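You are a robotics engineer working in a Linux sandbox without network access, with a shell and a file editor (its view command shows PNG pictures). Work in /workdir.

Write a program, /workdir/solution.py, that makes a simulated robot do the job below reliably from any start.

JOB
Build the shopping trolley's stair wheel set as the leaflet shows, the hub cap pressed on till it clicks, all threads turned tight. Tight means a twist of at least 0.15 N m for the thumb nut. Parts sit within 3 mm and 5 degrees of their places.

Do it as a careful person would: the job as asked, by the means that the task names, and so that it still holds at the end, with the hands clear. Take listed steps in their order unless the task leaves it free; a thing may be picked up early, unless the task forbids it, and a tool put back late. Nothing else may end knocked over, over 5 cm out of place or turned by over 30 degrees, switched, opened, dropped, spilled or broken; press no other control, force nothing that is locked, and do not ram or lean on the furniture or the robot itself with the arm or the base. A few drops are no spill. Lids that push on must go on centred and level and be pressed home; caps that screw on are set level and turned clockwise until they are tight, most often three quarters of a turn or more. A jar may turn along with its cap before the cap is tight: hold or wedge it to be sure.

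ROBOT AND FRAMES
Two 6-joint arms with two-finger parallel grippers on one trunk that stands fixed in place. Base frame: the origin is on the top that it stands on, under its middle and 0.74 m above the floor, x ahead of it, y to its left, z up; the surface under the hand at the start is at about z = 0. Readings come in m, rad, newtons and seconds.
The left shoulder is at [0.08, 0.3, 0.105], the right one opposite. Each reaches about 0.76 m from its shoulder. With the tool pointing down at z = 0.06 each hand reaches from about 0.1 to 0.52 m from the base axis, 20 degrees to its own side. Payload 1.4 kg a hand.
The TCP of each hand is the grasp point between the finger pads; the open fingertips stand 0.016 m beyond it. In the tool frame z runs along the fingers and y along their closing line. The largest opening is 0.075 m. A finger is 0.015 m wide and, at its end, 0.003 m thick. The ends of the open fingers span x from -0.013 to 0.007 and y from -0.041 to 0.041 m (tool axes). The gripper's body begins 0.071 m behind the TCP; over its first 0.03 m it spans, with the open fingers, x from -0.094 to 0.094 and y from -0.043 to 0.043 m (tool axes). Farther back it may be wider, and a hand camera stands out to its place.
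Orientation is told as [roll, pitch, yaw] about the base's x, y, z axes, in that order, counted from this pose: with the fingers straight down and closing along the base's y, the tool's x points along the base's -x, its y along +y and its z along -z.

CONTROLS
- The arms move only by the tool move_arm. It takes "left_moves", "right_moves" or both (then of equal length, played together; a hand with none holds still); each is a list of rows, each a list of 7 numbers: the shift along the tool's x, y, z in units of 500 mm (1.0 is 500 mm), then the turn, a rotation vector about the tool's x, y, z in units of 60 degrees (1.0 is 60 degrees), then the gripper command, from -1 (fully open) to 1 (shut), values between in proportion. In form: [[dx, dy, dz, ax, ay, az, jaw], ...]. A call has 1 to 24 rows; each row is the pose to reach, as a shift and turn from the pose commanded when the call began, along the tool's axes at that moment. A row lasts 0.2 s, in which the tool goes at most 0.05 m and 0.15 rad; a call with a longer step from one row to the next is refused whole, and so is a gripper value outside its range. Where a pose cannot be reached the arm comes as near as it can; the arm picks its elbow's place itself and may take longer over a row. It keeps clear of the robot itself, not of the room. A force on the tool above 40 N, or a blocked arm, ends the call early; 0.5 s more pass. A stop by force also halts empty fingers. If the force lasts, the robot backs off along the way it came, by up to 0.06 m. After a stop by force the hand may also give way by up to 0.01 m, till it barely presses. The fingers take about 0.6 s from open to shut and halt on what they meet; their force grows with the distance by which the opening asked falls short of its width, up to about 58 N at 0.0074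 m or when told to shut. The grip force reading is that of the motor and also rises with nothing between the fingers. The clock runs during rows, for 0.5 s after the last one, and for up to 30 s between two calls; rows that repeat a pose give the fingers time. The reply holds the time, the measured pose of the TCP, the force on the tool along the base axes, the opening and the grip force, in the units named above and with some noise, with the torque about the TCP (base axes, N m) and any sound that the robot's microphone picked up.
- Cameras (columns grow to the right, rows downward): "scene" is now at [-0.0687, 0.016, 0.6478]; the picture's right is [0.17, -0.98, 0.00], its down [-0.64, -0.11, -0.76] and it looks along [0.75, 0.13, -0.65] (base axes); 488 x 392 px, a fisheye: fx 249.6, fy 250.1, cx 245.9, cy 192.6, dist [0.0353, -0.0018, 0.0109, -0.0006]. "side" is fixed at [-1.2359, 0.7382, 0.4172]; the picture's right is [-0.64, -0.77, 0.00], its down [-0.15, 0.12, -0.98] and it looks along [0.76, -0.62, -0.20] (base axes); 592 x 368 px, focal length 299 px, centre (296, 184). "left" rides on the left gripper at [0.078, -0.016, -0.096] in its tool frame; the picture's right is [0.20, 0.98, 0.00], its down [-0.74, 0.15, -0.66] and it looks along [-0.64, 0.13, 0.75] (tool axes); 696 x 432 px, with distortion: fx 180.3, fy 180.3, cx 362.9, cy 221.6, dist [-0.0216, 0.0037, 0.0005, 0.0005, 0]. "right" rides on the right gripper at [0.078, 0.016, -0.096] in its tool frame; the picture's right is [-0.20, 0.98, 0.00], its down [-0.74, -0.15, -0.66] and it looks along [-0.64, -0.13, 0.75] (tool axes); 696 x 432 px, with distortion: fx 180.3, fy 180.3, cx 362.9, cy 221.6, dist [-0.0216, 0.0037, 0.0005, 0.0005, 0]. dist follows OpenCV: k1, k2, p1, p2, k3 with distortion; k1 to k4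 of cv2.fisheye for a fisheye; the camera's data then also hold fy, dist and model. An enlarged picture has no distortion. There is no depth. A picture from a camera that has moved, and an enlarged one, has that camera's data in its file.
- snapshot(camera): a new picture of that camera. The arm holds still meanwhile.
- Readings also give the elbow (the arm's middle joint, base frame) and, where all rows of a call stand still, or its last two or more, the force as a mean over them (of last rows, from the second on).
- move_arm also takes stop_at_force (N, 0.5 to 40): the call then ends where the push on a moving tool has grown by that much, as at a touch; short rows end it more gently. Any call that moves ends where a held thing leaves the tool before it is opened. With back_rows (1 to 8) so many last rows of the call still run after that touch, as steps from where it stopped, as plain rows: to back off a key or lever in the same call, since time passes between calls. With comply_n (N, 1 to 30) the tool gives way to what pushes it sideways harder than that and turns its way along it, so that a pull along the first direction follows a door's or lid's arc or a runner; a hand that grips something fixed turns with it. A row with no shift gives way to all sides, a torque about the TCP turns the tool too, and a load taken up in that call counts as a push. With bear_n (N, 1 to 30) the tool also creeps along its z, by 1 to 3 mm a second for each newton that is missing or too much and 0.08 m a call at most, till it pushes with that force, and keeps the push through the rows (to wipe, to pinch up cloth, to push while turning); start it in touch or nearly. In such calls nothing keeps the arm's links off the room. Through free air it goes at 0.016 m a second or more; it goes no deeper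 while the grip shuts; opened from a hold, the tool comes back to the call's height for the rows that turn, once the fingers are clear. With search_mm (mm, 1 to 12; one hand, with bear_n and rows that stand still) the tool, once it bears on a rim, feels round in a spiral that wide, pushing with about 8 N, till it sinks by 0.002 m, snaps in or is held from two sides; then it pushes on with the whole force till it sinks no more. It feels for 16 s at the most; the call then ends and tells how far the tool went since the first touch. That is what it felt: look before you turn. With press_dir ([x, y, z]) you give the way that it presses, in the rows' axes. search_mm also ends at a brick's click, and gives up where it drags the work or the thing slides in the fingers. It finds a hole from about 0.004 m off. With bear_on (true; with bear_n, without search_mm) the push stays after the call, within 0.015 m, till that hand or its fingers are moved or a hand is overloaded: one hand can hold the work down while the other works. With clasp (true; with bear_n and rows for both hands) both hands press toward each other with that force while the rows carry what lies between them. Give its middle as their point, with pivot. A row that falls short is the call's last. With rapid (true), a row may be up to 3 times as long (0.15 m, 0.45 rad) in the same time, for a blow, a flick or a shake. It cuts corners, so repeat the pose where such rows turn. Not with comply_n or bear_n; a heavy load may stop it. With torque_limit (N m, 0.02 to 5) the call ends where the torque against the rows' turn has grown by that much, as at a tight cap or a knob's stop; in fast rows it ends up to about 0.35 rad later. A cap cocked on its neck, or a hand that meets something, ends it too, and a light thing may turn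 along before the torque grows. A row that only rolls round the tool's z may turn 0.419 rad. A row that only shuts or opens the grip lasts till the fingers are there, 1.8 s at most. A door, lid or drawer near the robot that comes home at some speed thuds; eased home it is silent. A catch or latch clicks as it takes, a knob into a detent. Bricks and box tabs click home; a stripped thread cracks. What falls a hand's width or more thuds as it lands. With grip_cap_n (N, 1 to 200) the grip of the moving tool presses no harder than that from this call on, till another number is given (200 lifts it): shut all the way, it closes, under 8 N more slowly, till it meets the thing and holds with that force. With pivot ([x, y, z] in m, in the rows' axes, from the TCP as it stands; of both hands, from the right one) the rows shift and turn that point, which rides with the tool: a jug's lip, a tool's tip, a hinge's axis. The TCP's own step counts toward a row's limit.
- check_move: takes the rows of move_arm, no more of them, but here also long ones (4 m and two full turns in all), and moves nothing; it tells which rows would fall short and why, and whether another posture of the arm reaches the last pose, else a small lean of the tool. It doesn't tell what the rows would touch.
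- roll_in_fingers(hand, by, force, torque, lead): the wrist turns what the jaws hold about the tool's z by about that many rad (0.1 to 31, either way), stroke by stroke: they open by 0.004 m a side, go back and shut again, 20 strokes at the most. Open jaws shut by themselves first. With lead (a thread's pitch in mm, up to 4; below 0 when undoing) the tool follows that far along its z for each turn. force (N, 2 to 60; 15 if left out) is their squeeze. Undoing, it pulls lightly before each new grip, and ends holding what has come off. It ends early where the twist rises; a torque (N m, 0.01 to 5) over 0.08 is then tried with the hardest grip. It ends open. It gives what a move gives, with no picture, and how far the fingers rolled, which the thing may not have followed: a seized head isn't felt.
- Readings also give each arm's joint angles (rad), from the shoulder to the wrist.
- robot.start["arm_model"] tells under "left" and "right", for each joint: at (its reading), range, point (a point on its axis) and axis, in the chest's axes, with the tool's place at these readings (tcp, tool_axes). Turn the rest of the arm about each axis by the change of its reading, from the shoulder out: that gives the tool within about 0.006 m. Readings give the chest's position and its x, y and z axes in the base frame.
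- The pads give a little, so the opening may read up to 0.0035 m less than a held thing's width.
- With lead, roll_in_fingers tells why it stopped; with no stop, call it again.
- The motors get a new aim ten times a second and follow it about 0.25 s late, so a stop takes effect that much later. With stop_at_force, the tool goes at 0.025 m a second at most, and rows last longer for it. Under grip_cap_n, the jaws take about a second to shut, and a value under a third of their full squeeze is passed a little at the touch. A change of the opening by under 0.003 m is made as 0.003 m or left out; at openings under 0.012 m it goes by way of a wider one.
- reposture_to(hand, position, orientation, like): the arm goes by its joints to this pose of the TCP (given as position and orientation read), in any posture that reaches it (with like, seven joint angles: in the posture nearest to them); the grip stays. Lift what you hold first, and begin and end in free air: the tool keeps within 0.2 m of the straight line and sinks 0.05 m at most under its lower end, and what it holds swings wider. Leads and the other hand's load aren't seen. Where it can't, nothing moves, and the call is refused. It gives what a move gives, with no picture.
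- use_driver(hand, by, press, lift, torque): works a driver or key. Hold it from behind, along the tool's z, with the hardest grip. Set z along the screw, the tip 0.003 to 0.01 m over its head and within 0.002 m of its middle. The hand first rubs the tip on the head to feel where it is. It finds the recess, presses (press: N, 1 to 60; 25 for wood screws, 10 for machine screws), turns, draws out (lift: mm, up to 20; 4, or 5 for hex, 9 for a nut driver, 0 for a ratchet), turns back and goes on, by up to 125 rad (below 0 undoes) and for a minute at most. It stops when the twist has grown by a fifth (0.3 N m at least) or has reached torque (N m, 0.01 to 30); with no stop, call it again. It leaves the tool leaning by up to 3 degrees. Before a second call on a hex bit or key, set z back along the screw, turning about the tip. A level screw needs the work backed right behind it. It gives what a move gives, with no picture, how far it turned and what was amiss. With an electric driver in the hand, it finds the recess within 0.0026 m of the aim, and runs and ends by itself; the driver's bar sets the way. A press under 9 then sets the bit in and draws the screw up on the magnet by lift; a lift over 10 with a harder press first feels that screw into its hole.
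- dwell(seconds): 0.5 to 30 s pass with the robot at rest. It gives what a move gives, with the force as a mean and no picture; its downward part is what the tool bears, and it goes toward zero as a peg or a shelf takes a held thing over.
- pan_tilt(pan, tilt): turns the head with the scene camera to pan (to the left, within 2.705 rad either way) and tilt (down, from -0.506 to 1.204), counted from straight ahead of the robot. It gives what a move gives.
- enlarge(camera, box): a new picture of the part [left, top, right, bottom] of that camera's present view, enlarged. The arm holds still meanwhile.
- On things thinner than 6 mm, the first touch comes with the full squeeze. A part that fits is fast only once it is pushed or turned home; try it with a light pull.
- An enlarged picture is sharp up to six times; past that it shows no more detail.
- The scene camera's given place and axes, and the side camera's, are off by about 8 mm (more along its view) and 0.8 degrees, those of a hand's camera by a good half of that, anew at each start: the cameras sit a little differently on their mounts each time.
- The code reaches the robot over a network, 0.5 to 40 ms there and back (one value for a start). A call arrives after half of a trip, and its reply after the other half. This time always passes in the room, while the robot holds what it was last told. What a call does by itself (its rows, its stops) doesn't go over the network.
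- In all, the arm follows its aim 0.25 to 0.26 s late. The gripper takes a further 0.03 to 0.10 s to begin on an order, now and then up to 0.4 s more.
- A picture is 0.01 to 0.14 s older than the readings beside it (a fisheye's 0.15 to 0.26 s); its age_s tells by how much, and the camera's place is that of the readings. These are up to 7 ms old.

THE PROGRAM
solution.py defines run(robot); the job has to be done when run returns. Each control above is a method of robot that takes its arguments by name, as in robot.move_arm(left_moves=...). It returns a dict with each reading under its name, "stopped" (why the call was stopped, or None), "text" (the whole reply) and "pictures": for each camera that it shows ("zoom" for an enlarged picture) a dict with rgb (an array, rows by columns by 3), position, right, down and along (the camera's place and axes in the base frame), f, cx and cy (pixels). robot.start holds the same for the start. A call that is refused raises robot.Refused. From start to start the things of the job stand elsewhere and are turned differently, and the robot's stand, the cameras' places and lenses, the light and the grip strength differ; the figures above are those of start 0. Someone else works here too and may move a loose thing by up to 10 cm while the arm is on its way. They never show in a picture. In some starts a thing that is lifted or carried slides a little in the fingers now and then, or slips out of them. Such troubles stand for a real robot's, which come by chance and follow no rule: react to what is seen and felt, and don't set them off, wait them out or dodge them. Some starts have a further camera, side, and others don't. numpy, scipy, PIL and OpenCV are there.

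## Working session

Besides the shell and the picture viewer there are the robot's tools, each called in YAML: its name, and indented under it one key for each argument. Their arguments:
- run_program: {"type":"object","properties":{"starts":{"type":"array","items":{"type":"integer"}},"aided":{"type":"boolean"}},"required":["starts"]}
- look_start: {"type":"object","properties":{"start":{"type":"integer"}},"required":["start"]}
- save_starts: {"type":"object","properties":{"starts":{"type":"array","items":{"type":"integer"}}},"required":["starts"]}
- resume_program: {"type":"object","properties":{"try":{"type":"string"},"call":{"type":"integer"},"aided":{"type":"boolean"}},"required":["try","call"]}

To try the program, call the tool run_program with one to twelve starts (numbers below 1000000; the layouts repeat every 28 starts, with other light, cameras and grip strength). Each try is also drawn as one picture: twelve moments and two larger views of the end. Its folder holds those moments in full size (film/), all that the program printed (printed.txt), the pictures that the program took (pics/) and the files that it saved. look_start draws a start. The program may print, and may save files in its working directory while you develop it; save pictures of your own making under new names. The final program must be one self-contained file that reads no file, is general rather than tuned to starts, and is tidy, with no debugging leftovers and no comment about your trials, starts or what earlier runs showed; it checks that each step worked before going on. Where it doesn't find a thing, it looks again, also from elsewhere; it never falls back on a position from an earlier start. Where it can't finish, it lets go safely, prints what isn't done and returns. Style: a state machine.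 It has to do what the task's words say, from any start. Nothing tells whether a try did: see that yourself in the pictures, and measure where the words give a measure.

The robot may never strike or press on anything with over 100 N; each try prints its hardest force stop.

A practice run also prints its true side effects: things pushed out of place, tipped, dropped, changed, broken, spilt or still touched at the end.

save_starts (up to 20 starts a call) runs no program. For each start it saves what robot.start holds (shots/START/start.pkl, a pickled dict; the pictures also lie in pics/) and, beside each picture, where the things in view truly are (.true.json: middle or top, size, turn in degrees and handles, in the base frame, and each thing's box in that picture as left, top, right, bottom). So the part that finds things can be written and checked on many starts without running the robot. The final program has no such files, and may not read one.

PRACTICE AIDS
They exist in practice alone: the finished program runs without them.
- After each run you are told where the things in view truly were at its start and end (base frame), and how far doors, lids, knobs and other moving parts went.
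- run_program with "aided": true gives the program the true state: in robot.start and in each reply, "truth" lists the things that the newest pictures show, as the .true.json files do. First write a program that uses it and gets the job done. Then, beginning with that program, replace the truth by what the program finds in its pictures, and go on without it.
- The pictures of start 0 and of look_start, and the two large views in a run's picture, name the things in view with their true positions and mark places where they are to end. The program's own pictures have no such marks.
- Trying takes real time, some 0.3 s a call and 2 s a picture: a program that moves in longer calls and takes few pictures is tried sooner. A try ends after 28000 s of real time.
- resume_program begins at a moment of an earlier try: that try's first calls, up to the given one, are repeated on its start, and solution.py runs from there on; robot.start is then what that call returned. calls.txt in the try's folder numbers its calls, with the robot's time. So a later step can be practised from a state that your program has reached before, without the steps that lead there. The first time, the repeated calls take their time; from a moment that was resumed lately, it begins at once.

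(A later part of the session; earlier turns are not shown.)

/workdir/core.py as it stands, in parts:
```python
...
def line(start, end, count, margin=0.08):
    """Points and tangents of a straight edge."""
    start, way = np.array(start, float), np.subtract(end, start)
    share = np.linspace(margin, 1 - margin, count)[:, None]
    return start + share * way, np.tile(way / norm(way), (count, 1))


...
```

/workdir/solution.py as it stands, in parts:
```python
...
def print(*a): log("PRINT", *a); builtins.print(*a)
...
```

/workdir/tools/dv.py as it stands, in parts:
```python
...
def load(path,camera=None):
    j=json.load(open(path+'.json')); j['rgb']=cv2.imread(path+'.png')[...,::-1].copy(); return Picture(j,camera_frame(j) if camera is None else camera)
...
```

```bash
cd /workdir && cat src/70_job.py
```

```text
# ---------------------------------------------------------------------------------------------
# The job, as a state machine: each state returns the next one
# ---------------------------------------------------------------------------------------------

TURNS = (0, 0.3, -0.3, 0.6, -0.6, 0.9, -0.9, 1.25, -1.25, 1.6, -1.6)
LEANS = np.array([0, 6, 12, 18, 24, 30, 36]) * DEG


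def six_of(xy, z, tilt, yaw):
    """Six numbers for a fit, from mm and degrees."""
    return np.array([xy, xy, z, tilt * DEG, tilt * DEG, yaw * DEG])


def grip_pose(thing, yaw, lean):
    """The tool's pose for taking a thing."""
    half = (thing.kind.height - thing.kind.tips) / 2
    pinch = carry(thing.pose, (0, 0, thing.kind.tips + half * np.cos(lean) + 6.5 * np.sin(lean)))
    return tool_pose(pinch, yaw, lean) @ frame((-0.5, 0, half - Fingers.tip))


class Job:
    def __init__(self, robot):
        self.rig = Rig(robot)
        self.arms = [Arm(self.rig, hand) for hand in ("left", "right")]
        self.arm = self.axle = self.part = self.held = None
        self.loose = []
        self.steps = [(kind, seat) for kind in LEAFLET[1:] for seat in kind.seats]
        self.tries = 0

    def run(self, state):
        for _ in range(400):
            state = self.step(state)
            if state is None:
                break

    def step(self, state):
        return state()

    # -- seeing

    def hiders(self, picture, thing):
        """All that may stand between the camera and a thing."""
        pieces = list(picture.fingers)
        for other in self.loose + [self.axle]:
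            if other is self.part and self.held is not None:
                other.pose = picture.tool @ self.held
            if other is not thing and apart(other.pose, thing.pose) < 200:
                pieces += other.placed
        return pieces

    def sight(self, thing, slack):
        """Measures a thing that stands on the table within slack mm of its known place."""
        turn = 0.01 if thing.kind.round else max(1.5, slack / 2)
        guess = level(thing.pose, thing.kind.stand)
        picture = self.arm.look(extent(thing.placed), slack + 4)
        reach = six_of(slack, 0, 0, 0 if thing.kind.round else turn)
        found = fit([picture], thing.body, guess, six_of(slack, 0.4, 0.3, turn), reach,
                    hiders=self.hiders(picture, thing))
        if found.match > 0.4:
            thing.pose = found.pose
        return picture

    def sight_held(self):
        """Measures how the part lies in the fingers."""
        arm, part = self.arm, self.part
        guess = arm.tool @ self.held
        picture = arm.look(extent(placed(part.body, guess)), 8)
        pivot = picture.tool @ frame((0, 0, 10))
        turn = 0.01 if part.kind.round else 2
        free = fit([picture], part.body, picture.tool @ self.held,
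                   [3.0, 0.5, 3.0, 0.7 * DEG, 5 * DEG, turn * DEG], [4, 0, 5, 0, 0, 0],
                   pivot=pivot, hiders=picture.fingers)
        found = fit([picture], part.body, picture.tool @ self.held,
                    [1.0, 0.5, 0.15, 0.5 * DEG, 1.5 * DEG, turn * DEG], [3, 2, 0, 0, 0, 0],
                    pivot=pivot, hiders=picture.fingers)
        if found.match > 0.5:
            self.held = inv(picture.tool) @ found.pose
        return found

    # -- planning

    def view_pose(self, thing, turn=0.0, lean=0.0, height=Arm.CRUISE, ahead=0.0):
        bearing = self.arm.bearing(thing.pose)
        place = carry(frame((*thing.pose[:2, 3], height), (0, 0, bearing + turn)), (ahead, 0, 0))
        return tool_pose(place, bearing + turn, lean)

    def has_room(self, pose, rise):
        """Whether the open hand can sink to a pose from rise mm above it, with some play."""
        arm = self.arm
        others = [piece for thing in self.loose + [self.axle] if thing is not self.part
                  for piece in thing.placed]
        hand = carry(pose, Fingers(self.part.kind.width + 18).hull())
        if (hand[:, 2].min() < 1.5 or inside(others, hand, 3).any()
                or not arm.reaches(pose) or not arm.reaches(raised(pose, rise))):
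            return False
        inward = frame(np.r_[8 * (arm.base - pose[:2, 3]) / norm(arm.base - pose[:2, 3]), -6])
        return arm.accepts([arm.aloft(pose), raised(pose, rise), pose, inward @ pose])

    def seat_pose(self, held, yaw, height):
        """The tool's pose that holds the part upright over its seat, its foot at this height."""
        kind, seat = self.steps[0]
        mouth = self.axle.pose @ raised(seat, kind.entry - seat[2, 3])
        upright = level(mouth, mouth[2, 3] + height - kind.entry)
        lack = yaw - heading(-(upright @ inv(held))[:, 0])
        if not kind.round:
            lack = THIRD * np.round(lack / THIRD)
        return upright @ frame(spin=(0, 0, lack)) @ inv(held)

    def plan_seating(self, held):
        """The hand's yaw for putting on a part that it holds so; None if there is none."""
        kind, seat = self.steps[0]
        for turn in TURNS if kind.round else (0, 1.0, -1.0):
            yaw = self.arm.bearing(self.axle.pose @ seat) + turn
            if self.has_room(self.seat_pose(held, yaw, seat[2, 3]), kind.entry + 8 - seat[2, 3]):
                return yaw
        return None

    def plan_grip(self):
        """The hand's yaw and lean for taking the part."""
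        arm, part = self.arm, self.part
        for lean, turn in product(LEANS, TURNS):
            yaw = arm.bearing(part.pose) + turn
            pose = grip_pose(part, yaw, lean)
            if self.has_room(pose, 35) and (
                    part.kind.round or self.plan_seating(inv(pose) @ part.pose) is not None):
                return yaw, lean
        raise Trouble(f"there is no room to take the {part.kind.name}")

    def on_axis(self, height):
        return self.seat_pose(self.held, self.yaw, height)

    def foot(self):
        """How far the held part's foot is off its seat's axis, and its height."""
        lack = inv(self.on_axis(0) @ self.held) @ self.arm.tool @ self.held
        turn = 0 if self.part.kind.round else abs(heading(lack[:, 0])) * Star.arm
        log("foot", six(lack), "push %.1f" % self.arm.push)
        return norm(lack[:2, 3]) + 0.5 * turn, lack[2, 3]

    def sink(self, step):
        """Lowers the aim by a step, keeping the part on its axis. Tells the foot's new height."""
        self.arm.nudge(self.on_axis(self.foot()[1]), 0.6, step)
        return self.foot()[1]

    # -- states

    def survey(self):
        raise NotImplementedError

    def calibrate(self):
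        arm = self.arm
        outer = next(thing for thing in self.loose if thing.kind is OUTER_PLATE)
        views = [(outer, 0, 10, 128, 0), (outer, 0.8, 10, 128, 0), (outer, -0.8, 10, 128, 0),
                 (outer, 0, 30, 110, 50), (outer, 0, 0, 70, -30), (self.axle, 0, 0, 120, 10),
                 (self.axle, 1.0, 0, 110, 10), (self.axle, -1.0, 0, 110, 10),
                 (self.axle, 0, 25, 128, 40)]
        for thing, turn, lean, height, ahead in views:
            pose = self.view_pose(thing, turn, lean * DEG, height, ahead)
            arm.travel(pose if arm.reaches(pose) else arm.aloft(pose))
            if not arm.calibrated:
                arm.calibrated = arm.calibrate_mount()
            slack = (35, 25, 15, 12)[len(arm.sightings)] if len(arm.sightings) < 4 else 10
            picture = arm.look(extent(thing.placed), slack + 10)
            found = fit([picture], thing.body, thing.pose, six_of(slack, slack / 3, slack / 8, 5),
                        six_of(slack, 0, 0, 8), hiders=picture.fingers)
            if found.match > 0.6:
                arm.sightings.append(Sighting(arm.joints, picture.read, thing,
                                              inv(picture.camera) @ found.pose, found.doubt))
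                log("calibration", arm.calibrate_joints(), arm.error[:9] / DEG, arm.error[9:12])
        return self.choose_part

    def choose_part(self):
        if not self.steps:
            return None
        self.part = next(thing for thing in self.loose if thing.kind is self.steps[0][0])
        self.tries = 0
        return self.approach

    def approach(self):
        arm, part = self.arm, self.part
        self.grip = self.plan_grip()
        arm.asked_opening = part.kind.width + 18
        over = part.kind.height - part.kind.tips
        arm.travel(raised(grip_pose(part, *self.grip), over + 20))
        self.sight(part, 20)
        arm.move(raised(grip_pose(part, *self.grip), over + 5))
        arm.settle(raised(grip_pose(part, *self.grip), over + 5), 1.0)
        self.sight(part, 3)
        return self.grasp

    def grasp(self):
        arm, part = self.arm, self.part
        pose = grip_pose(part, *self.grip)
        arm.move(pose, 8.0)
        arm.settle(pose, 0.6)
        log("grip lack", six(inv(arm.tool) @ pose))
        arm.jaws(0, grip_cap_n=30)
        self.held = inv(arm.tool) @ part.pose
        log("held", six(self.held))
        self.sight_held()
        arm.move(raised(arm.tool, 35), 6.0)
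        self.sight_held()
        log("held", six(self.held))
        return self.bring

    def bring(self):
        arm, (kind, seat) = self.arm, self.steps[0]
        self.yaw = self.plan_seating(self.held)
        log("turn", self.yaw - arm.bearing(self.axle.pose @ seat))
        arm.travel(self.on_axis(max(kind.entry + 8, 72) if kind is not SPACER_TUBE else 30))
        self.sight(self.axle, 8)
        return self.align

    def align(self):
        arm, kind = self.arm, self.part.kind
        self.sight_held()
        for _ in range(14):
            off, height = self.foot()
            if off < 0.7 and height < kind.entry + 3.5:
                break
            wanted = max(kind.entry + 2, height - 12) if off < 3 else max(height, kind.entry + 2)
            arm.nudge(self.on_axis(wanted), 0.8)
            self.sight(self.axle, 2)
        return self.enter

    def enter(self):
        """Lowers the part until it is on its pin or stands on it."""
        arm, kind = self.arm, self.part.kind
        height, free = self.foot()[1], max(arm.push, 0)
        for _ in range(10):
            if height < kind.entry - 3 or arm.push > free + 6:
                break
            height = self.sink(2.5)
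        if kind in (THUMB_NUT, HUB_CAP):
            return self.screw if kind is THUMB_NUT else self.press
        if height < kind.entry - 3:
            return self.push_home
        log("BLOCKED")
        self.tries += 1
        if self.tries > 3:
            raise Trouble("blocked")
        arm.relieve()
        arm.nudge(self.on_axis(height + 4))
        self.sight(self.axle, 2)
        return self.align

    def push_home(self):
        arm, (kind, seat) = self.arm, self.steps[0]
        left = self.foot()[1] - seat[2, 3]
        for _ in range(30):
            if arm.push > (30 if left > 1.2 else 10):
                break
            left = self.sink(8 if left > 8 and arm.push < 24 else 4) - seat[2, 3]
        arm.relieve()
        self.sight_held()
        self.sight(self.axle, 2)
        if self.foot()[1] - seat[2, 3] > 2.5:
            raise Trouble("not home")
        return self.release

    def screw(self):
        return None

    def press(self):
        return None

    def release(self):
        arm = self.arm
        arm.jaws(self.part.kind.width + 12)
        self.held = None
        arm.move(raised(arm.tool, 30), 10.0)
        return self.inspect

    def inspect(self):
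        """Measures how the part sits on the axle plate."""
        part, axle, seat = self.part, self.axle, self.steps[0][1]
        part.pose = axle.pose @ seat
        picture = self.sight(axle, 3)
        turn = 0.01 if part.kind.round else 0.5
        found = fit([picture], part.body, axle.pose @ seat, six_of(0.6, 1.0, 1.0, turn),
                    six_of(1.5, 3, 0, 0), hiders=self.hiders(picture, part))
        log("SITS", six(inv(axle.pose @ seat) @ found.pose))
        self.loose.remove(part)
        self.steps.pop(0)
        part.pose = inv(axle.pose) @ found.pose
        axle.carried.append(part)
        show_truth(next(n for n, k in _NAMES.items() if k is part.kind), "axle plate")
        return self.choose_part


def run(robot):
    job = Job(robot)
    job.run(job.survey)
```

```bash
cd /workdir && cat tools/devtail.py tools/build.py tools/x_truth.py; echo ------; cat /tmp/x3.py; cat /tmp/x2.py
```

```text
# ======================= DEV TAIL =======================
import pickle, io, base64, zlib, time, builtins, traceback, sys
np.set_printoptions(precision=2, suppress=True, linewidth=220)
_LOG = open("dev.txt", "w")
class _D: n = 0; t = 0.0; truth = {}; ck = {}; pics = 0; job = None; save = True; last = None
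def log(*a): builtins.print(f"[{_D.n} {_D.t:.0f}s]", *a, file=_LOG, flush=True)
def print(*a): log("PRINT", *a); builtins.print(*a)
def six(p): return offset_of(p) * [1, 1, 1, 1 / DEG, 1 / DEG, 1 / DEG]
class _Spent(BaseException): pass
DEV_BUDGET = 300; DEV_MINUTES = 25; _T0 = time.time(); _D.used = 0
class _Proxy:
    def __init__(s, robot): s.r = robot; s.start = robot.start; s.Refused = robot.Refused
    def __getattr__(s, name):
        def call(**k):
            _D.used += 1
            if _D.used > DEV_BUDGET or time.time() - _T0 > 60 * DEV_MINUTES: raise _Spent("dev budget spent")
            _D.n += 1
            try: r = getattr(s.r, name)(**k)
            except s.Refused as e: log("REFUSED", name, e); raise
            _D.t = r.get("t", _D.t); _D.last = r
            if r.get("pictures") and "truth" in r: _D.truth = r["truth"]
            if name == "check_move":
                if "every row" not in r["text"]: log("  check:", r["text"][:200].replace("\n", " | "))
            elif "left_position" in r:
                h = k.get("hand") or ("right" if "right_moves" in k else "left")
                o = {a: b for a, b in k.items() if not a.endswith("_moves")}
                rows = k.get(h + "_moves")
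                extra = [l for l in r["text"].split("\n") if l and "joints allow" not in l and not l.startswith(("t:", "left_", "right_", "chest", "head", "truth"))]
                log("   ", name, len(rows) if rows else "", o or "", np.array(r[h + "_position"]) * 1000, "F", r[h + "_wrist_force"], "M", r[h + "_ft_torque"], "w", round(r[h + "_gripper_width"] * 1000, 1), r[h + "_grip_force"], r["stopped"] or "", " | ".join(extra)[:400])
            return r
        return call
def _overlay(p, body, pose, hiders):
    im = np.ascontiguousarray(np.clip(p.rgb[..., ::-1], 0, 255).astype(np.uint8))
    P, Tn = visible_edges(placed(body, pose), p.eye, hiders); ok = p.shows(p.project(P)); P, Tn = P[ok], Tn[ok]
    if len(P):
        uv = p.project(P); sc = p.scale(P.mean(0)); g, w = p.nearest_edges(uv, p.normals(P, Tn), max(2, 0.4 * sc))
        for a, gg, ww in zip(uv, g, w): cv2.circle(im, tuple(np.round(a * 16).astype(int)), 18, (0, 255, 0) if ww > 0.3 and abs(gg) < max(1, 0.2 * sc) else (255, 0, 255), -1, cv2.LINE_AA, 4)
    return im
_fit = fit
_FITS = []
def fit(pictures, body, guess, spread, reach=None, pivot=None, hiders=()):
    r = _fit(pictures, body, guess, spread, reach, pivot, hiders)
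    pv = guess if pivot is None else pivot
    who = sys._getframe(1).f_code.co_name + "<" + sys._getframe(2).f_code.co_name
    if _D.save and hasattr(pictures[0], "read"):
        _D.pics += 1
        log("  fit", _D.pics, who, "match %.2f n %d" % (r.match, r.count), "step", six(inv(pv) @ r.pose @ inv(guess) @ pv), "sd", np.sqrt(np.diag(r.doubt)) * [1, 1, 1, 57, 57, 57])
        cv2.imwrite(f"fit{_D.pics:03d}_c{_D.n}.jpg", _overlay(pictures[0], body, r.pose, hiders), [cv2.IMWRITE_JPEG_QUALITY, 80])
        _FITS.append(dict(k=_D.pics, call=_D.n, who=who, camera=pictures[0].camera, body=body, guess=guess, spread=spread, reach=reach, pivot=pivot, hiders=hiders, pose=r.pose, tool=getattr(pictures[0], "tool", None)))
    return r
class _Pk(pickle.Pickler):
    def persistent_id(s, o):
        if isinstance(o, _Proxy): return "@robot"
        return s.names.get(id(o))
def _dumps(o):
    b = io.BytesIO(); p = _Pk(b); G = globals()
    p.names = {id(v): k for k, v in G.items() if not k.startswith("_") and (isinstance(v, (Kind, Lathe)) or isinstance(v, type) and v.__module__ == Kind.__module__)}
    p.dump(o); return zlib.compress(b.getvalue())
def _loads(b, robot):
    u = pickle.Unpickler(io.BytesIO(zlib.decompress(b)))
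    class U(pickle.Unpickler):
        def persistent_load(s, k): return robot if k == "@robot" else globals()[k]
    return U(io.BytesIO(zlib.decompress(b))).load()
_step = Job.step
def _dev_step(self, state):
    keep = self.rig.readings
    self.rig.readings = {k: v for k, v in keep.items() if k not in ("pictures", "truth")}
    _D.ck[_D.n] = _dumps((self, state.__name__, _D.n))
    self.rig.readings = keep
    log("STATE", state.__name__, self.part.kind.name if getattr(self, "part", None) else "")
    return _step(self, state)
Job.step = _dev_step
_NAMES = {"axle plate": AXLE_PLATE, "spacer tube": SPACER_TUBE, "brass bush": BRASS_BUSH, "trolley wheel": TROLLEY_WHEEL, "outer plate": OUTER_PLATE, "thumb nut": THUMB_NUT, "hub cap": HUB_CAP}
def truth_things(truth):
    out = []
    for t in truth:
        k = _NAMES.get(t["name"])
        if k:
            c = 1000 * np.array(t["centre"]); yaw = (t["yaw"] + 90) * DEG
            if not k.round: c[:2] -= 15 * np.array([np.cos(yaw), np.sin(yaw)])
            out.append(Thing(k, frame((c[0], c[1], 1000 * t["foot_top_z"][0]), (0, 0, yaw))))
    return out
def show_truth(*names):
    for t in _D.truth:
        if t["name"] in names: log("  TRUTH", t["name"], t["centre"], "yaw", t["yaw"], "tilt", t["tilt"], t["foot_top_z"])
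def run(robot):
    P = _Proxy(robot); _D.truth = robot.start.get("truth", [])
    try:
        if RESUME:
            job, name, _D.n = _loads(base64.b64decode(RESUME), P); job.rig.readings = robot.start if "left_position" in robot.start else job.rig.readings
            _D.job = job; job.run(getattr(job, globals().get("RESUME_STATE", name)))
        else:
            _D.job = job = Job(P); job.run(job.survey)
    except (Exception, _Spent):
        log(traceback.format_exc()); builtins.print(traceback.format_exc()[-900:])
    finally:
        pickle.dump(_D.ck, open("ckpt.pkl", "wb")); open("fits.bin", "wb").write(_dumps(_FITS))
        log("cpu", time.process_time(), "real", time.time() - _T0, "calls", _D.used)
"""build.py final | dev [extra.py ...] [--resume RUN CALL]"""
import sys,glob,base64,pickle,zlib,os
os.chdir('/workdir')
src=''.join(open(f).read() for f in sorted(glob.glob('src/*.py')))
open('core.py','w').write(src)
a=sys.argv[1:]
if a and a[0]=='final': open('solution.py','w').write(src.rstrip()+'\n')
elif a:
    out=src+open('tools/devtail.py').read(); state='None'
    if '--resume' in a:
        i=a.index('--resume'); ck=pickle.load(open(a[i+1]+'/ckpt.pkl','rb')); state=repr(base64.b64encode(ck[int(a[i+2])]).decode()); a=a[:i]
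    out+=f'\nRESUME={state}\n'
    for f in a[1:]: out+='\n'+open(f).read()
    open('solution.py','w').write(out)
    compile(out,'solution.py','exec')
def _survey(self):
    things = truth_things(_D.truth); rng = np.random.default_rng(1)
    for t in things: t.pose = frame((*rng.normal(0, 3, 2), 0)) @ t.pose
    self.axle = next(t for t in things if t.kind is AXLE_PLATE); self.loose = [t for t in things if t is not self.axle]
    self.arm = min(self.arms, key=lambda a: norm(a.base - self.axle.pose[:2, 3]))
    return self.calibrate
_survey.__name__ = "survey"; Job.survey = _survey
_look = Arm.look
def _look2(self, points, border=6.0):
    p = _look(self, points, border); job = _D.job
    mine = [t for t in job.loose if not (t is job.part and job.held is not None)]
    for t in truth_things(_D.truth):
        same = [m for m in mine if m.kind is t.kind]
        if same and abs(t.pose[2, 3] - t.kind.stand) < 2 and t.kind in (OUTER_PLATE, HUB_CAP, SPACER_TUBE) and apart(same[0].pose, t.pose) > 20 and apart(t.pose, job.axle.pose) > 30:
            log("MOVED", t.kind.name); same[0].pose = t.pose
    return p
Arm.look = _look2
------
DEV_BUDGET=70; DEV_MINUTES=40
def nut_truth():
    for t in _D.truth:
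        if t["name"] == "thumb nut" and t["centre"][2] > 0.03: r = t
        if t["name"] == "axle plate": a = t
    log("  NUT", r["centre"], "rel", wrapped(r["yaw"] - a["yaw"], 360), r["tilt"], r["foot_top_z"], "AXLE", a["centre"], a["yaw"], a["tilt"]); return r, a
def joints_log(arm):
    q = arm.solve(arm.read, arm.joints)[0]; c = arm.solve(arm.aim, arm.joints)[0]; _, sh, tu = arm.slopes(q)
    tau = sh @ arm.reading("wrist_force") / 1000 + tu @ arm.reading("ft_torque")
    log("     dq(mrad)", np.round(1000 * (q - c)), "tau", tau)
def screw(self):
    arm = self.arm; part = self.part; seat = self.steps[0][1]; self.held = None
    arm.aim = arm.read; arm.asked_opening = 38; _D.n = 468
    self.axle.pose = frame((-8, -0.5, 0)) @ self.axle.pose; part.pose = self.axle.pose @ seat
    self.sight(self.axle, 6)
    yaw = heading(-arm.tool[:, 0])
    def at(y): return tool_pose((*pin, 56 + 5 + 15), y) @ frame((-0.5, 0, 0))
    def turn(a, b, f=(0, 0, 0), m=(0, 0, 0), hold=0):
        reads = [arm.bearing_down(at(y), np.array(f, float), np.array(m, float)) for y in np.linspace(a, b, 2 + int(abs(a - b) / 0.12))]
        arm.play(arm.paced([arm.aim, reads[0]], 8.0) + reads[1:] + reads[-1:] * hold); joints_log(arm); log("     off", six(inv(at(b)) @ arm.tool))
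    def see():
        part.pose = self.axle.pose @ seat
        self.sight(self.axle, 4); return nut_truth()[1]["yaw"]
    pin = (self.axle.pose @ seat)[:2, 3]
    turn(yaw, yaw); arm.jaws(0, grip_cap_n=20); turn(yaw, yaw - 0.95, hold=1); y = yaw - 0.95
    arm.jaws(38); see(); pin = (self.axle.pose @ seat)[:2, 3]
    inward = np.r_[(self.axle.pose[:2, 3] - pin) / 60, 0]; axis = np.cross((0, 0, 1), inward)
    plain = at
    for start, N, F, M, T in VARIANTS:
        at = plain; turn(y, start); y = start; arm.settle(at(y), 0.5, 2); y0 = see(); arm.jaws(0, grip_cap_n=200)
        c = frame((*pin, 66))
        at = lambda y: c @ frame(spin=axis * T * DEG) @ inv(c) @ plain(y)
        f = F * inward + (0, 0, -N); m = M * axis; log("VARIANT", start, N, F, M, T)
        turn(y, y, f, m, 3); see()
        for k in range(7):
            turn(y, y - 0.145, f, m, 3); y -= 0.145
            if abs(see() - y0) > 2: break
        at = plain; turn(y, y + 0.03); arm.jaws(38); see(); pin = (self.axle.pose @ seat)[:2, 3]
    return None
Job.screw = screw
VARIANTS = [(0.4, 22, 4.5, 0.15, 1.5), (1.8, 22, 4, 0.35, 1.5)]
DEV_BUDGET=750; DEV_MINUTES=30
```

```bash
cd /workdir
ls runs; ls runs/012_start0 runs/012_start0/pics | head -60; cat runs/012_start0/calls.txt | head -50; ls shots/0 shots/0/pics; ls view | head -50
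```

```text
003_start0
004_start0
005_start0
006_start0
007_start0
007_start17
007_start3
008_start0
009_start0
010_start0
011_start0
012_start0
012_start31
013_start0
014_start0
015_start5
016_start5
017_start5
018_start5
019_start5
020_start5
021_start5
022_start5
runs/012_start0:
calls.txt
ckpt.pkl
dev.txt
film
film.png
fits.bin
pics
printed.txt
rec.pkl
solution.py

runs/012_start0/pics:
000_left.json
000_left.png
000_right.json
000_right.png
000_scene.json
000_scene.png
000_side.json
000_side.png
1 1.8 s move_arm
2 2.5 s move_arm
3 3.2 s move_arm
4 3.9 s move_arm
5 4.7 s move_arm
6 5.4 s move_arm
7 6.1 s move_arm
8 6.8 s move_arm
9 7.5 s move_arm
10 8.2 s move_arm
11 9.0 s move_arm
12 9.7 s move_arm
13 10.4 s move_arm
14 11.1 s move_arm
15 11.8 s move_arm
16 12.6 s move_arm
17 13.3 s move_arm
18 14.0 s move_arm
19 14.7 s move_arm
20 15.4 s move_arm
21 16.1 s move_arm
22 16.9 s move_arm
23 17.6 s move_arm
24 18.3 s move_arm
25 19.0 s move_arm
26 19.7 s move_arm
27 20.4 s move_arm
28 21.1 s move_arm
29 21.9 s move_arm
30 22.6 s move_arm
31 23.3 s move_arm
32 24.0 s move_arm
33 24.7 s move_arm
34 25.4 s move_arm
35 26.2 s move_arm
36 26.9 s move_arm
37 27.6 s move_arm
38 28.3 s move_arm
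39 29.0 s move_arm
40 29.8 s move_arm
41 30.5 s move_arm
42 31.2 s move_arm
43 31.9 s move_arm
44 32.6 s move_arm
45 33.3 s move_arm
46 34.1 s move_arm
47 34.8 s move_arm
48 35.5 s move_arm
49 36.2 s move_arm
50 36.9 s move_arm
shots/0:
pics
start.pkl

shots/0/pics:
000_left.json
000_left.png
000_left.true.json
000_right.json
000_right.png
000_right.true.json
000_scene.json
000_scene.png
000_scene.true.json
000_side.json
000_side.png
000_side.true.json
a.png
b.png
```

```bash
cd /workdir && ls runs/022_start5 | head -30; sed -n 1,200p runs/022_start5/dev.txt | grep -v "fit " | cut -c1-220 | head -70
```

```text
calls.txt
ckpt.pkl
dev.txt
film
film.png
fit001_c469.jpg
fit002_c474.jpg
fit003_c478.jpg
fit004_c481.jpg
fit005_c483.jpg
fit006_c485.jpg
fit007_c487.jpg
fit008_c489.jpg
fit009_c491.jpg
fit010_c494.jpg
fit011_c498.jpg
fit012_c501.jpg
fit013_c503.jpg
fit014_c505.jpg
fit015_c508.jpg
fits.bin
pics
printed.txt
solution.py
[374 0s] STATE screw thumb nut
[470 552s]     move_arm 2  [297.  311.6  75.7] F [2.9, -0.1, -0.6] M [-0.01, -0.02, 0.04] w 37.8 0.0  
[470 552s]      dq(mrad) [-7. -5.  8. -1. -2.  3.] tau [ 0.02  0.03 -0.7  -0.69 -0.13  0.17]
[470 552s]      off [-1.01  1.78  0.62 -0.1   0.16 -0.59]
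[471 554s]     move_arm 1 {'grip_cap_n': 20} [297.9 310.9  75.8] F [-2.7, 0.4, -0.2] M [-0.07, 0.05, -0.08] w 24.9 16.1  
[472 556s]     move_arm 10  [296.1 312.6  76.6] F [0.7, -2.2, 0.4] M [0.15, 0.13, 0.16] w 24.9 16.5  
[472 556s]      dq(mrad) [-13. -12.  17.  -5.  -8.  11.] tau [ 0.37  0.01 -0.07  0.05 -0.23  0.26]
[472 556s]      off [ 1.71  2.78  0.82  0.38  0.25 -1.4 ]
[473 557s]     move_arm 1  [296.  312.4  76.5] F [-1.3, -0.2, -0.8] M [0.02, -0.01, 0.02] w 37.8 0.0  
[474 557s]   NUT [0.296, 0.316, 0.065] rel -37.0 0 [0.056, 0.073] AXLE [0.251, 0.314, 0.032] -88.0 0
[475 559s]     move_arm 4  [293.4 313.   76.6] F [0.5, 1.1, -0.1] M [0.0, 0.0, 0.03] w 37.8 0.1  
[475 559s]      dq(mrad) [ -5. -10.  15.  -4.   0.  12.] tau [-0.28  0.   -0.16 -0.15  0.17 -0.01]
[475 559s]      off [ 2.66  1.53  0.88 -0.02  0.07 -0.98]
[476 560s]     move_arm 2  [296.6 312.4  76.6] F [-1.0, -0.2, -0.9] M [0.01, -0.02, 0.0] w 37.8 0.1  
[477 561s]     move_arm 2  [296.5 312.8  77.2] F [-0.9, 0.0, -0.2] M [-0.01, -0.04, 0.01] w 37.8 0.1  
[478 561s]   NUT [0.296, 0.316, 0.065] rel -37.0 0 [0.056, 0.073] AXLE [0.251, 0.314, 0.032] -88.0 0
[479 562s]     move_arm 1 {'grip_cap_n': 200} [296.6 312.7  77.2] F [-0.9, 0.4, -0.4] M [-0.04, -0.06, 0.0] w 24.9 54.5  
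[479 562s] VARIANT 0.4 22 4.5 0.15 1.5
[480 565s]     move_arm 10  [295.5 314.   75.8] F [3.7, -1.2, 21.1] M [0.1, -0.11, 0.0] w 24.9 54.2  
[480 565s]      dq(mrad) [ -0. -65. -58.   5. -30.   9.] tau [ 0.33 -4.77 -5.35  0.04 -0.46  0.11]
[480 565s]      off [ 0.12  1.5   1.3  -0.31 -0.43  0.13]
[481 565s]   NUT [0.296, 0.316, 0.064] rel -37.0 0 [0.056, 0.073] AXLE [0.251, 0.314, 0.032] -88.0 0
[482 567s]     move_arm 6  [295.7 313.4  75.8] F [3.1, 0.7, 19.8] M [0.02, -0.2, 0.12] w 24.9 53.6  
[482 567s]      dq(mrad) [ -7. -69. -54.   4. -25.  24.] tau [-0.24 -4.57 -5.06 -0.01 -0.14  0.13]
[482 567s]      off [ 0.32  0.76  1.26  0.17 -0.5  -1.3 ]
[483 567s]   NUT [0.296, 0.316, 0.064] rel -43.0 0 [0.056, 0.073] AXLE [0.251, 0.314, 0.032] -88.0 0
[484 569s]     move_arm 6  [295.7 313.4  75.8] F [2.0, 1.3, 20.0] M [0.06, -0.21, 0.14] w 24.9 53.9  
[484 569s]      dq(mrad) [-10. -67. -56.   7. -15.  29.] tau [-0.42 -4.6  -4.79  0.26  0.11  0.11]
[484 569s]      off [ 0.45  0.59  1.22  0.3  -0.44 -2.05]
[485 569s]   NUT [0.296, 0.316, 0.064] rel -51.0 0 [0.056, 0.073] AXLE [0.251, 0.314, 0.032] -88.0 0
[486 571s]     move_arm 6  [295.3 313.3  75. ] F [3.6, 0.2, 21.2] M [0.06, -0.17, 0.19] w 24.9 54.1  
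[486 571s]      dq(mrad) [-10. -66. -54.   5.  -1.  33.] tau [-0.19 -4.85 -5.41  0.01  0.03  0.2 ]
[486 571s]      off [ 0.91  0.28  1.96  0.21 -0.36 -2.45]
[487 571s]   NUT [0.296, 0.316, 0.064] rel -56.0 0 [0.056, 0.073] AXLE [0.251, 0.314, 0.032] -88.0 0
[488 573s]     move_arm 6  [295.3 313.   74.2] F [3.9, 0.1, 21.0] M [0.05, -0.19, 0.23] w 24.3 54.4  
[488 573s]      dq(mrad) [-11. -64. -54.   2.   8.  30.] tau [-0.2  -4.84 -5.48 -0.1   0.12  0.22]
[488 573s]      off [ 0.87 -0.27  2.66  0.41 -0.38 -2.62]
[489 573s]   NUT [0.296, 0.316, 0.064] rel -57.0 0 [0.056, 0.073] AXLE [0.251, 0.314, 0.032] -88.0 0
[490 576s]     move_arm 6  [294.6 312.8  73.9] F [2.8, 0.2, 19.9] M [0.04, -0.22, 0.18] w 24.3 54.1  
[490 576s]      dq(mrad) [-13. -61. -56.   2.  17.  27.] tau [-0.19 -4.58 -4.98  0.08  0.23  0.16]
[490 576s]      off [ 1.38 -0.91  2.87  0.68 -0.28 -2.74]
[491 576s]   NUT [0.295, 0.315, 0.064] rel -59.0 0 [0.056, 0.073] AXLE [0.251, 0.318, 0.032] -94.0 0
[492 578s]     move_arm 7  [294.6 313.7  74.7] F [-2.3, 0.4, -0.5] M [-0.07, -0.02, -0.06] w 24.3 53.6  
[492 578s]      dq(mrad) [ -5. -18.  26. -22.  -6.  -4.] tau [-0.07  0.16  0.75  0.5  -0.   -0.05]
[492 578s]      off [ 1.82 -0.1   2.23  0.07 -0.86 -0.05]
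[493 579s]     move_arm 1  [295.1 314.1  74.8] F [-1.6, 0.1, -1.3] M [0.02, -0.01, -0.04] w 38.4 0.1  
[494 579s]   NUT [0.295, 0.315, 0.064] rel -59.0 0 [0.056, 0.073] AXLE [0.251, 0.319, 0.032] -95.0 0
[495 584s]     move_arm 19  [293.9 312.3  75.6] F [-1.5, -0.2, -1.4] M [0.02, -0.03, -0.04] w 38.4 0.0  
[495 584s]      dq(mrad) [-5. -7.  8. -4. -0. -1.] tau [ 0.07  0.3   0.73  0.31  0.11 -0.1 ]
[495 584s]      off [-1.05  1.04  0.45  0.18  0.01 -0.23]
[496 585s]     move_arm 2  [294.2 311.9  75.6] F [0.2, 0.3, 0.1] M [0.01, 0.02, -0.04] w 38.4 0.1  
[497 586s]     move_arm 2  [294.1 311.2  75.3] F [-1.2, 0.6, -1.0] M [0.0, 0.0, -0.03] w 38.4 0.2  
[498 586s]   NUT [0.295, 0.315, 0.064] rel -59.0 0 [0.056, 0.073] AXLE [0.251, 0.319, 0.032] -95.0 0
[499 587s]     move_arm 1 {'grip_cap_n': 200} [294.7 311.3  75.3] F [-1.6, -0.1, -0.7] M [-0.02, -0.24, 0.01] w 24.3 53.9  
[499 587s] VARIANT 1.8 22 4 0.35 1.5
[500 590s]     move_arm 13  [290.8 312.4  72.4] F [3.5, 0.9, 20.6] M [-0.05, 0.07, -0.01] w 24.3 54.2  
[500 590s]      dq(mrad) [  -1.  -56.  -63.  -44. -100.   18.] tau [-0.15 -4.29 -5.85 -0.58 -0.97  0.11]
[500 590s]      off [-1.79  3.86  3.4  -0.66 -0.58  0.32]
[501 590s]   NUT [0.294, 0.315, 0.064] rel -59.0 0 [0.056, 0.073] AXLE [0.249, 0.319, 0.032] -95.0 0
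[502 592s]     move_arm 6  [291.7 312.4  72.5] F [1.3, -1.0, 18.8] M [0.01, 0.08, 0.24] w 24.3 54.0  
[502 592s]      dq(mrad) [  -5.  -67.  -49.  -40. -106.   51.] tau [ 0.01 -3.86 -4.6   0.08 -1.06  0.27]
[502 592s]      off [-1.12  3.31  3.46 -0.15 -0.16 -1.79]
[503 592s]   NUT [0.293, 0.315, 0.064] rel -61.0 0 [0.056, 0.073] AXLE [0.249, 0.32, 0.032] -97.0 0
[504 594s]     move_arm 6  [291.4 312.3  73.6] F [1.3, -0.9, 19.7] M [0.01, -0.11, 0.25] w 24.3 54.3  
[504 594s]      dq(mrad) [  -7.  -60.  -56.  -18. -106.   42.] tau [-0.03 -4.22 -4.84  0.06 -1.12  0.28]
[504 594s]      off [-0.41  3.81  2.73 -0.56  0.18 -1.37]
[505 594s]   NUT [0.292, 0.315, 0.064] rel -62.0 0 [0.056, 0.073] AXLE [0.249, 0.326, 0.032] -105.0 0
[506 597s]     move_arm 9  [295.1 312.   74.8] F [-2.0, 0.4, -0.8] M [-0.1, -0.28, -0.03] w 24.3 53.8  
[506 597s]      dq(mrad) [ -5.  -5.  12. -14.  -6.  -2.] tau [-0.09 -0.02  0.47  0.17  0.02 -0.13]
[506 597s]      off [-0.29  0.25  1.69  0.43  0.21 -0.15]
```

```bash
cd /workdir && python3 - <<'EOF'
import json,glob
d=json.load(open('shots/0/pics/000_scene.true.json'))
print(type(d), (d.keys() if isinstance(d,dict) else len(d)))
L=d if isinstance(d,list) else d.get('things',d)
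for t in L: print({k:v for k,v in t.items() if k not in('box',)})
EOF
cat runs/012_start0/solution.py | tail -40; ls view
```

```text
<class 'dict'> dict_keys(['time_s', 'things'])
{'name': 'axle plate', 'centre': [0.265, 0.342, 0.032], 'size': [0.132, 0.117, 0.064], 'yaw': -99.0, 'tilt': 0, 'foot_top_z': [0.0, 0.064]}
{'name': 'spacer tube', 'centre': [0.121, 0.052, 0.033], 'size': [0.024, 0.024, 0.042], 'yaw': 166.0, 'tilt': 0, 'foot_top_z': [0.012, 0.054]}
{'name': 'brass bush', 'centre': [0.157, 0.197, 0.033], 'size': [0.014, 0.013, 0.042], 'yaw': 166.0, 'tilt': 0, 'foot_top_z': [0.012, 0.054]}
{'name': 'trolley wheel', 'centre': [0.134, 0.43, 0.02], 'size': [0.076, 0.076, 0.04], 'yaw': 164.0, 'tilt': 0, 'foot_top_z': [0.0, 0.04]}
{'name': 'brass bush', 'centre': [0.145, 0.151, 0.033], 'size': [0.014, 0.013, 0.042], 'yaw': 166.0, 'tilt': 0, 'foot_top_z': [0.012, 0.054]}
{'name': 'trolley wheel', 'centre': [0.229, 0.543, 0.02], 'size': [0.076, 0.076, 0.04], 'yaw': 179.0, 'tilt': 0, 'foot_top_z': [0.0, 0.04]}
{'name': 'brass bush', 'centre': [0.134, 0.104, 0.033], 'size': [0.014, 0.013, 0.042], 'yaw': 166.0, 'tilt': 0, 'foot_top_z': [0.012, 0.054]}
{'name': 'trolley wheel', 'centre': [0.454, 0.572, 0.02], 'size': [0.076, 0.076, 0.04], 'yaw': -164.0, 'tilt': 0, 'foot_top_z': [0.0, 0.04]}
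{'name': 'outer plate', 'centre': [0.349, 0.152, 0.01], 'size': [0.131, 0.118, 0.019], 'yaw': -88.0, 'tilt': 0, 'foot_top_z': [0.0, 0.019]}
{'name': 'thumb nut', 'centre': [0.409, 0.379, 0.009], 'size': [0.026, 0.026, 0.017], 'yaw': -166.0, 'tilt': 0, 'foot_top_z': [0.0, 0.017]}
{'name': 'thumb nut', 'centre': [0.368, 0.426, 0.009], 'size': [0.026, 0.026, 0.017], 'yaw': -178.0, 'tilt': 0, 'foot_top_z': [0.0, 0.017]}
{'name': 'thumb nut', 'centre': [0.328, 0.475, 0.009], 'size': [0.026, 0.026, 0.017], 'yaw': 157.0, 'tilt': 0, 'foot_top_z': [0.0, 0.017]}
{'name': 'hub cap', 'centre': [0.335, 0.037, 0.008], 'size': [0.034, 0.034, 0.016], 'yaw': -156.0, 'tilt': 0, 'foot_top_z': [0.0, 0.017]}
{'name': 'centre post', 'centre': [0.42, -0.305, 0.04], 'size': [0.025, 0.025, 0.08], 'yaw': 180.0, 'tilt': 0, 'foot_top_z': [0.0, 0.08]}
{'name': 'flan mould', 'centre': [0.35, -0.26, 0.025], 'size': [0.051, 0.051, 0.05], 'yaw': 180.0, 'tilt': 0, 'foot_top_z': [0.0, 0.05]}
{'name': 'carrying knob', 'centre': [0.43, -0.22, 0.011], 'size': [0.036, 0.036, 0.022], 'yaw': -180.0, 'tilt': 0, 'foot_top_z': [0.0, 0.022]}
def run(robot):
    P = _Proxy(robot); _D.truth = robot.start.get("truth", [])
    try:
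        if RESUME:
            job, name, _D.n = _loads(base64.b64decode(RESUME), P); job.rig.readings = robot.start if "left_position" in robot.start else job.rig.readings
            _D.job = job; job.run(getattr(job, globals().get("RESUME_STATE", name)))
        else:
            _D.job = job = Job(P); job.run(job.survey)
    except Exception:
        log(traceback.format_exc()); builtins.print(traceback.format_exc()[-900:])
    finally:
        pickle.dump(_D.ck, open("ckpt.pkl", "wb")); open("fits.bin", "wb").write(_dumps(_FITS))
        log("cpu", time.process_time())

RESUME=None

def _survey(self):
    things = truth_things(_D.truth); rng = np.random.default_rng(1)
    for t in things: t.pose = frame((*rng.normal(0, 3, 2), 0)) @ t.pose
    self.axle = next(t for t in things if t.kind is AXLE_PLATE); self.loose = [t for t in things if t is not self.axle]
    self.arm = min(self.arms, key=lambda a: norm(a.base - self.axle.pose[:2, 3]))
    return self.calibrate
_survey.__name__ = "survey"; Job.survey = _survey

REC=[]
def calibrate(self):
    arm=self.arm
    for place,yaw in (((310,337,150),0.15),((220,300,150),0.0)):
        arm.travel(tool_pose((place[0],place[1],135),yaw,0.1)); a0=arm.aim
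        def go(d,rows=2,tag=''):
            aim=frame(d)@arm.aim; prev=arm.aim
            arm.play([aim]*rows); REC.append((tag,arm.aim,arm.read,arm.joints,arm.solve(arm.aim,arm.joints)[0],_D.t))
        for k in range(3): go((0,0,0),1,'rest')
        for ax in (1,0,2):
            for sgn,n in ((1,5),(-1,10),(1,5)):
                for k in range(n): go(np.eye(3)[ax]*sgn*0.6,1,'xyz'[ax])
        for k in range(8): go((0,0,-2.5),1,'down')
        for k in range(3): go((0,0,0),5,'rest')
    pickle.dump(REC,open('rec.pkl','wb'))
Job.calibrate=calibrate
a.png
b.png
```

View /workdir/start0/pics/000_scene.png

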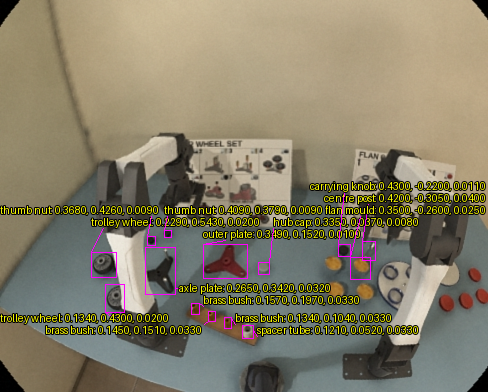

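```bash
cd /workdir && for r in runs/*; do echo $r $(ls $r/pics | wc -l); done; cat > tools/layouts.py <<'EOF'
import json,glob,numpy as np
def layout(n):
    seen={}
    for f in glob.glob(f'/workdir/shots/{n}/pics/*.true.json'):
        for t in json.load(open(f))['things']: seen[(t['name'],tuple(t['centre']))]=t
    out=[]
    for t in seen.values():
        c=1000*np.array(t['centre']); yaw=np.radians(t['yaw']+90)
        if t['name'] in('axle plate','outer plate'): c[:2]-=15*np.array([np.cos(yaw),np.sin(yaw)])
        out.append(dict(name=t['name'],xy=c[:2],yaw=yaw,size=1000*np.array(t['size']),z=1000*np.array(t['foot_top_z'])))
    return out
if __name__=='__main__':
    import cv2
    ims=[]
    for n in range(28):
        im=np.full((200,420,3),235,np.uint8); P=lambda p:(int(210-p[1]*0.28),int(185-p[0]*0.28))
        for b in(300,-300): cv2.circle(im,P((60,b)),10,(0,0,0),-1)
        for t in layout(n):
            col={'axle plate':(0,0,0),'outer plate':(0,0,220),'trolley wheel':(90,90,90),'thumb nut':(200,0,0),'hub cap':(0,170,0),'brass bush':(0,160,220),'spacer tube':(160,0,160)}.get(t['name'],(0,200,255))
            if 'plate' in t['name'] and t['name'] in('axle plate','outer plate'):
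                for k in range(3):
                    a=t['yaw']+k*2.094; cv2.line(im,P(t['xy']),P(t['xy']+60*np.array([np.cos(a),np.sin(a)])),col,7)
            else: cv2.circle(im,P(t['xy']),max(2,int(t['size'][0]*0.14)),col,-1)
        cv2.putText(im,str(n),(4,16),0,0.6,(0,0,0),1); cv2.rectangle(im,(0,0),(419,199),(0,0,0),1); ims.append(im)
    cv2.imwrite('/workdir/view/a.png',np.vstack([np.hstack(ims[i:i+4]) for i in range(0,28,4)]))
EOF
python3 tools/layouts.py; python3 - <<'EOF'
import sys; sys.path.insert(0,'/workdir/tools')
from layouts import *
names={}
for n in range(28):
    for t in layout(n): names.setdefault(t['name'],[]).append((n,t['z'][1]))
for k,v in names.items(): print(k,len(v),max(z for _,z in v))
EOF
```

```text
runs/003_start0 8
runs/004_start0 32
runs/005_start0 14
runs/006_start0 72
runs/007_start0 70
runs/007_start17 70
runs/007_start3 70
runs/008_start0 56
runs/009_start0 12
runs/010_start0 64
runs/011_start0 170
runs/012_start0 8
runs/012_start31 8
runs/013_start0 4
runs/014_start0 32
runs/015_start5 240
runs/016_start5 8
runs/017_start5 2
runs/018_start5 24
runs/019_start5 28
runs/020_start5 30
runs/021_start5 18
runs/022_start5 30
axle plate 28 64.0
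spacer tube 28 54.0
brass bush 84 54.0
trolley wheel 84 40.0
outer plate 28 19.0
thumb nut 84 17.0
hub cap 28 17.0
centre post 23 80.0
flan mould 34 50.0
carrying knob 27 22.0
```

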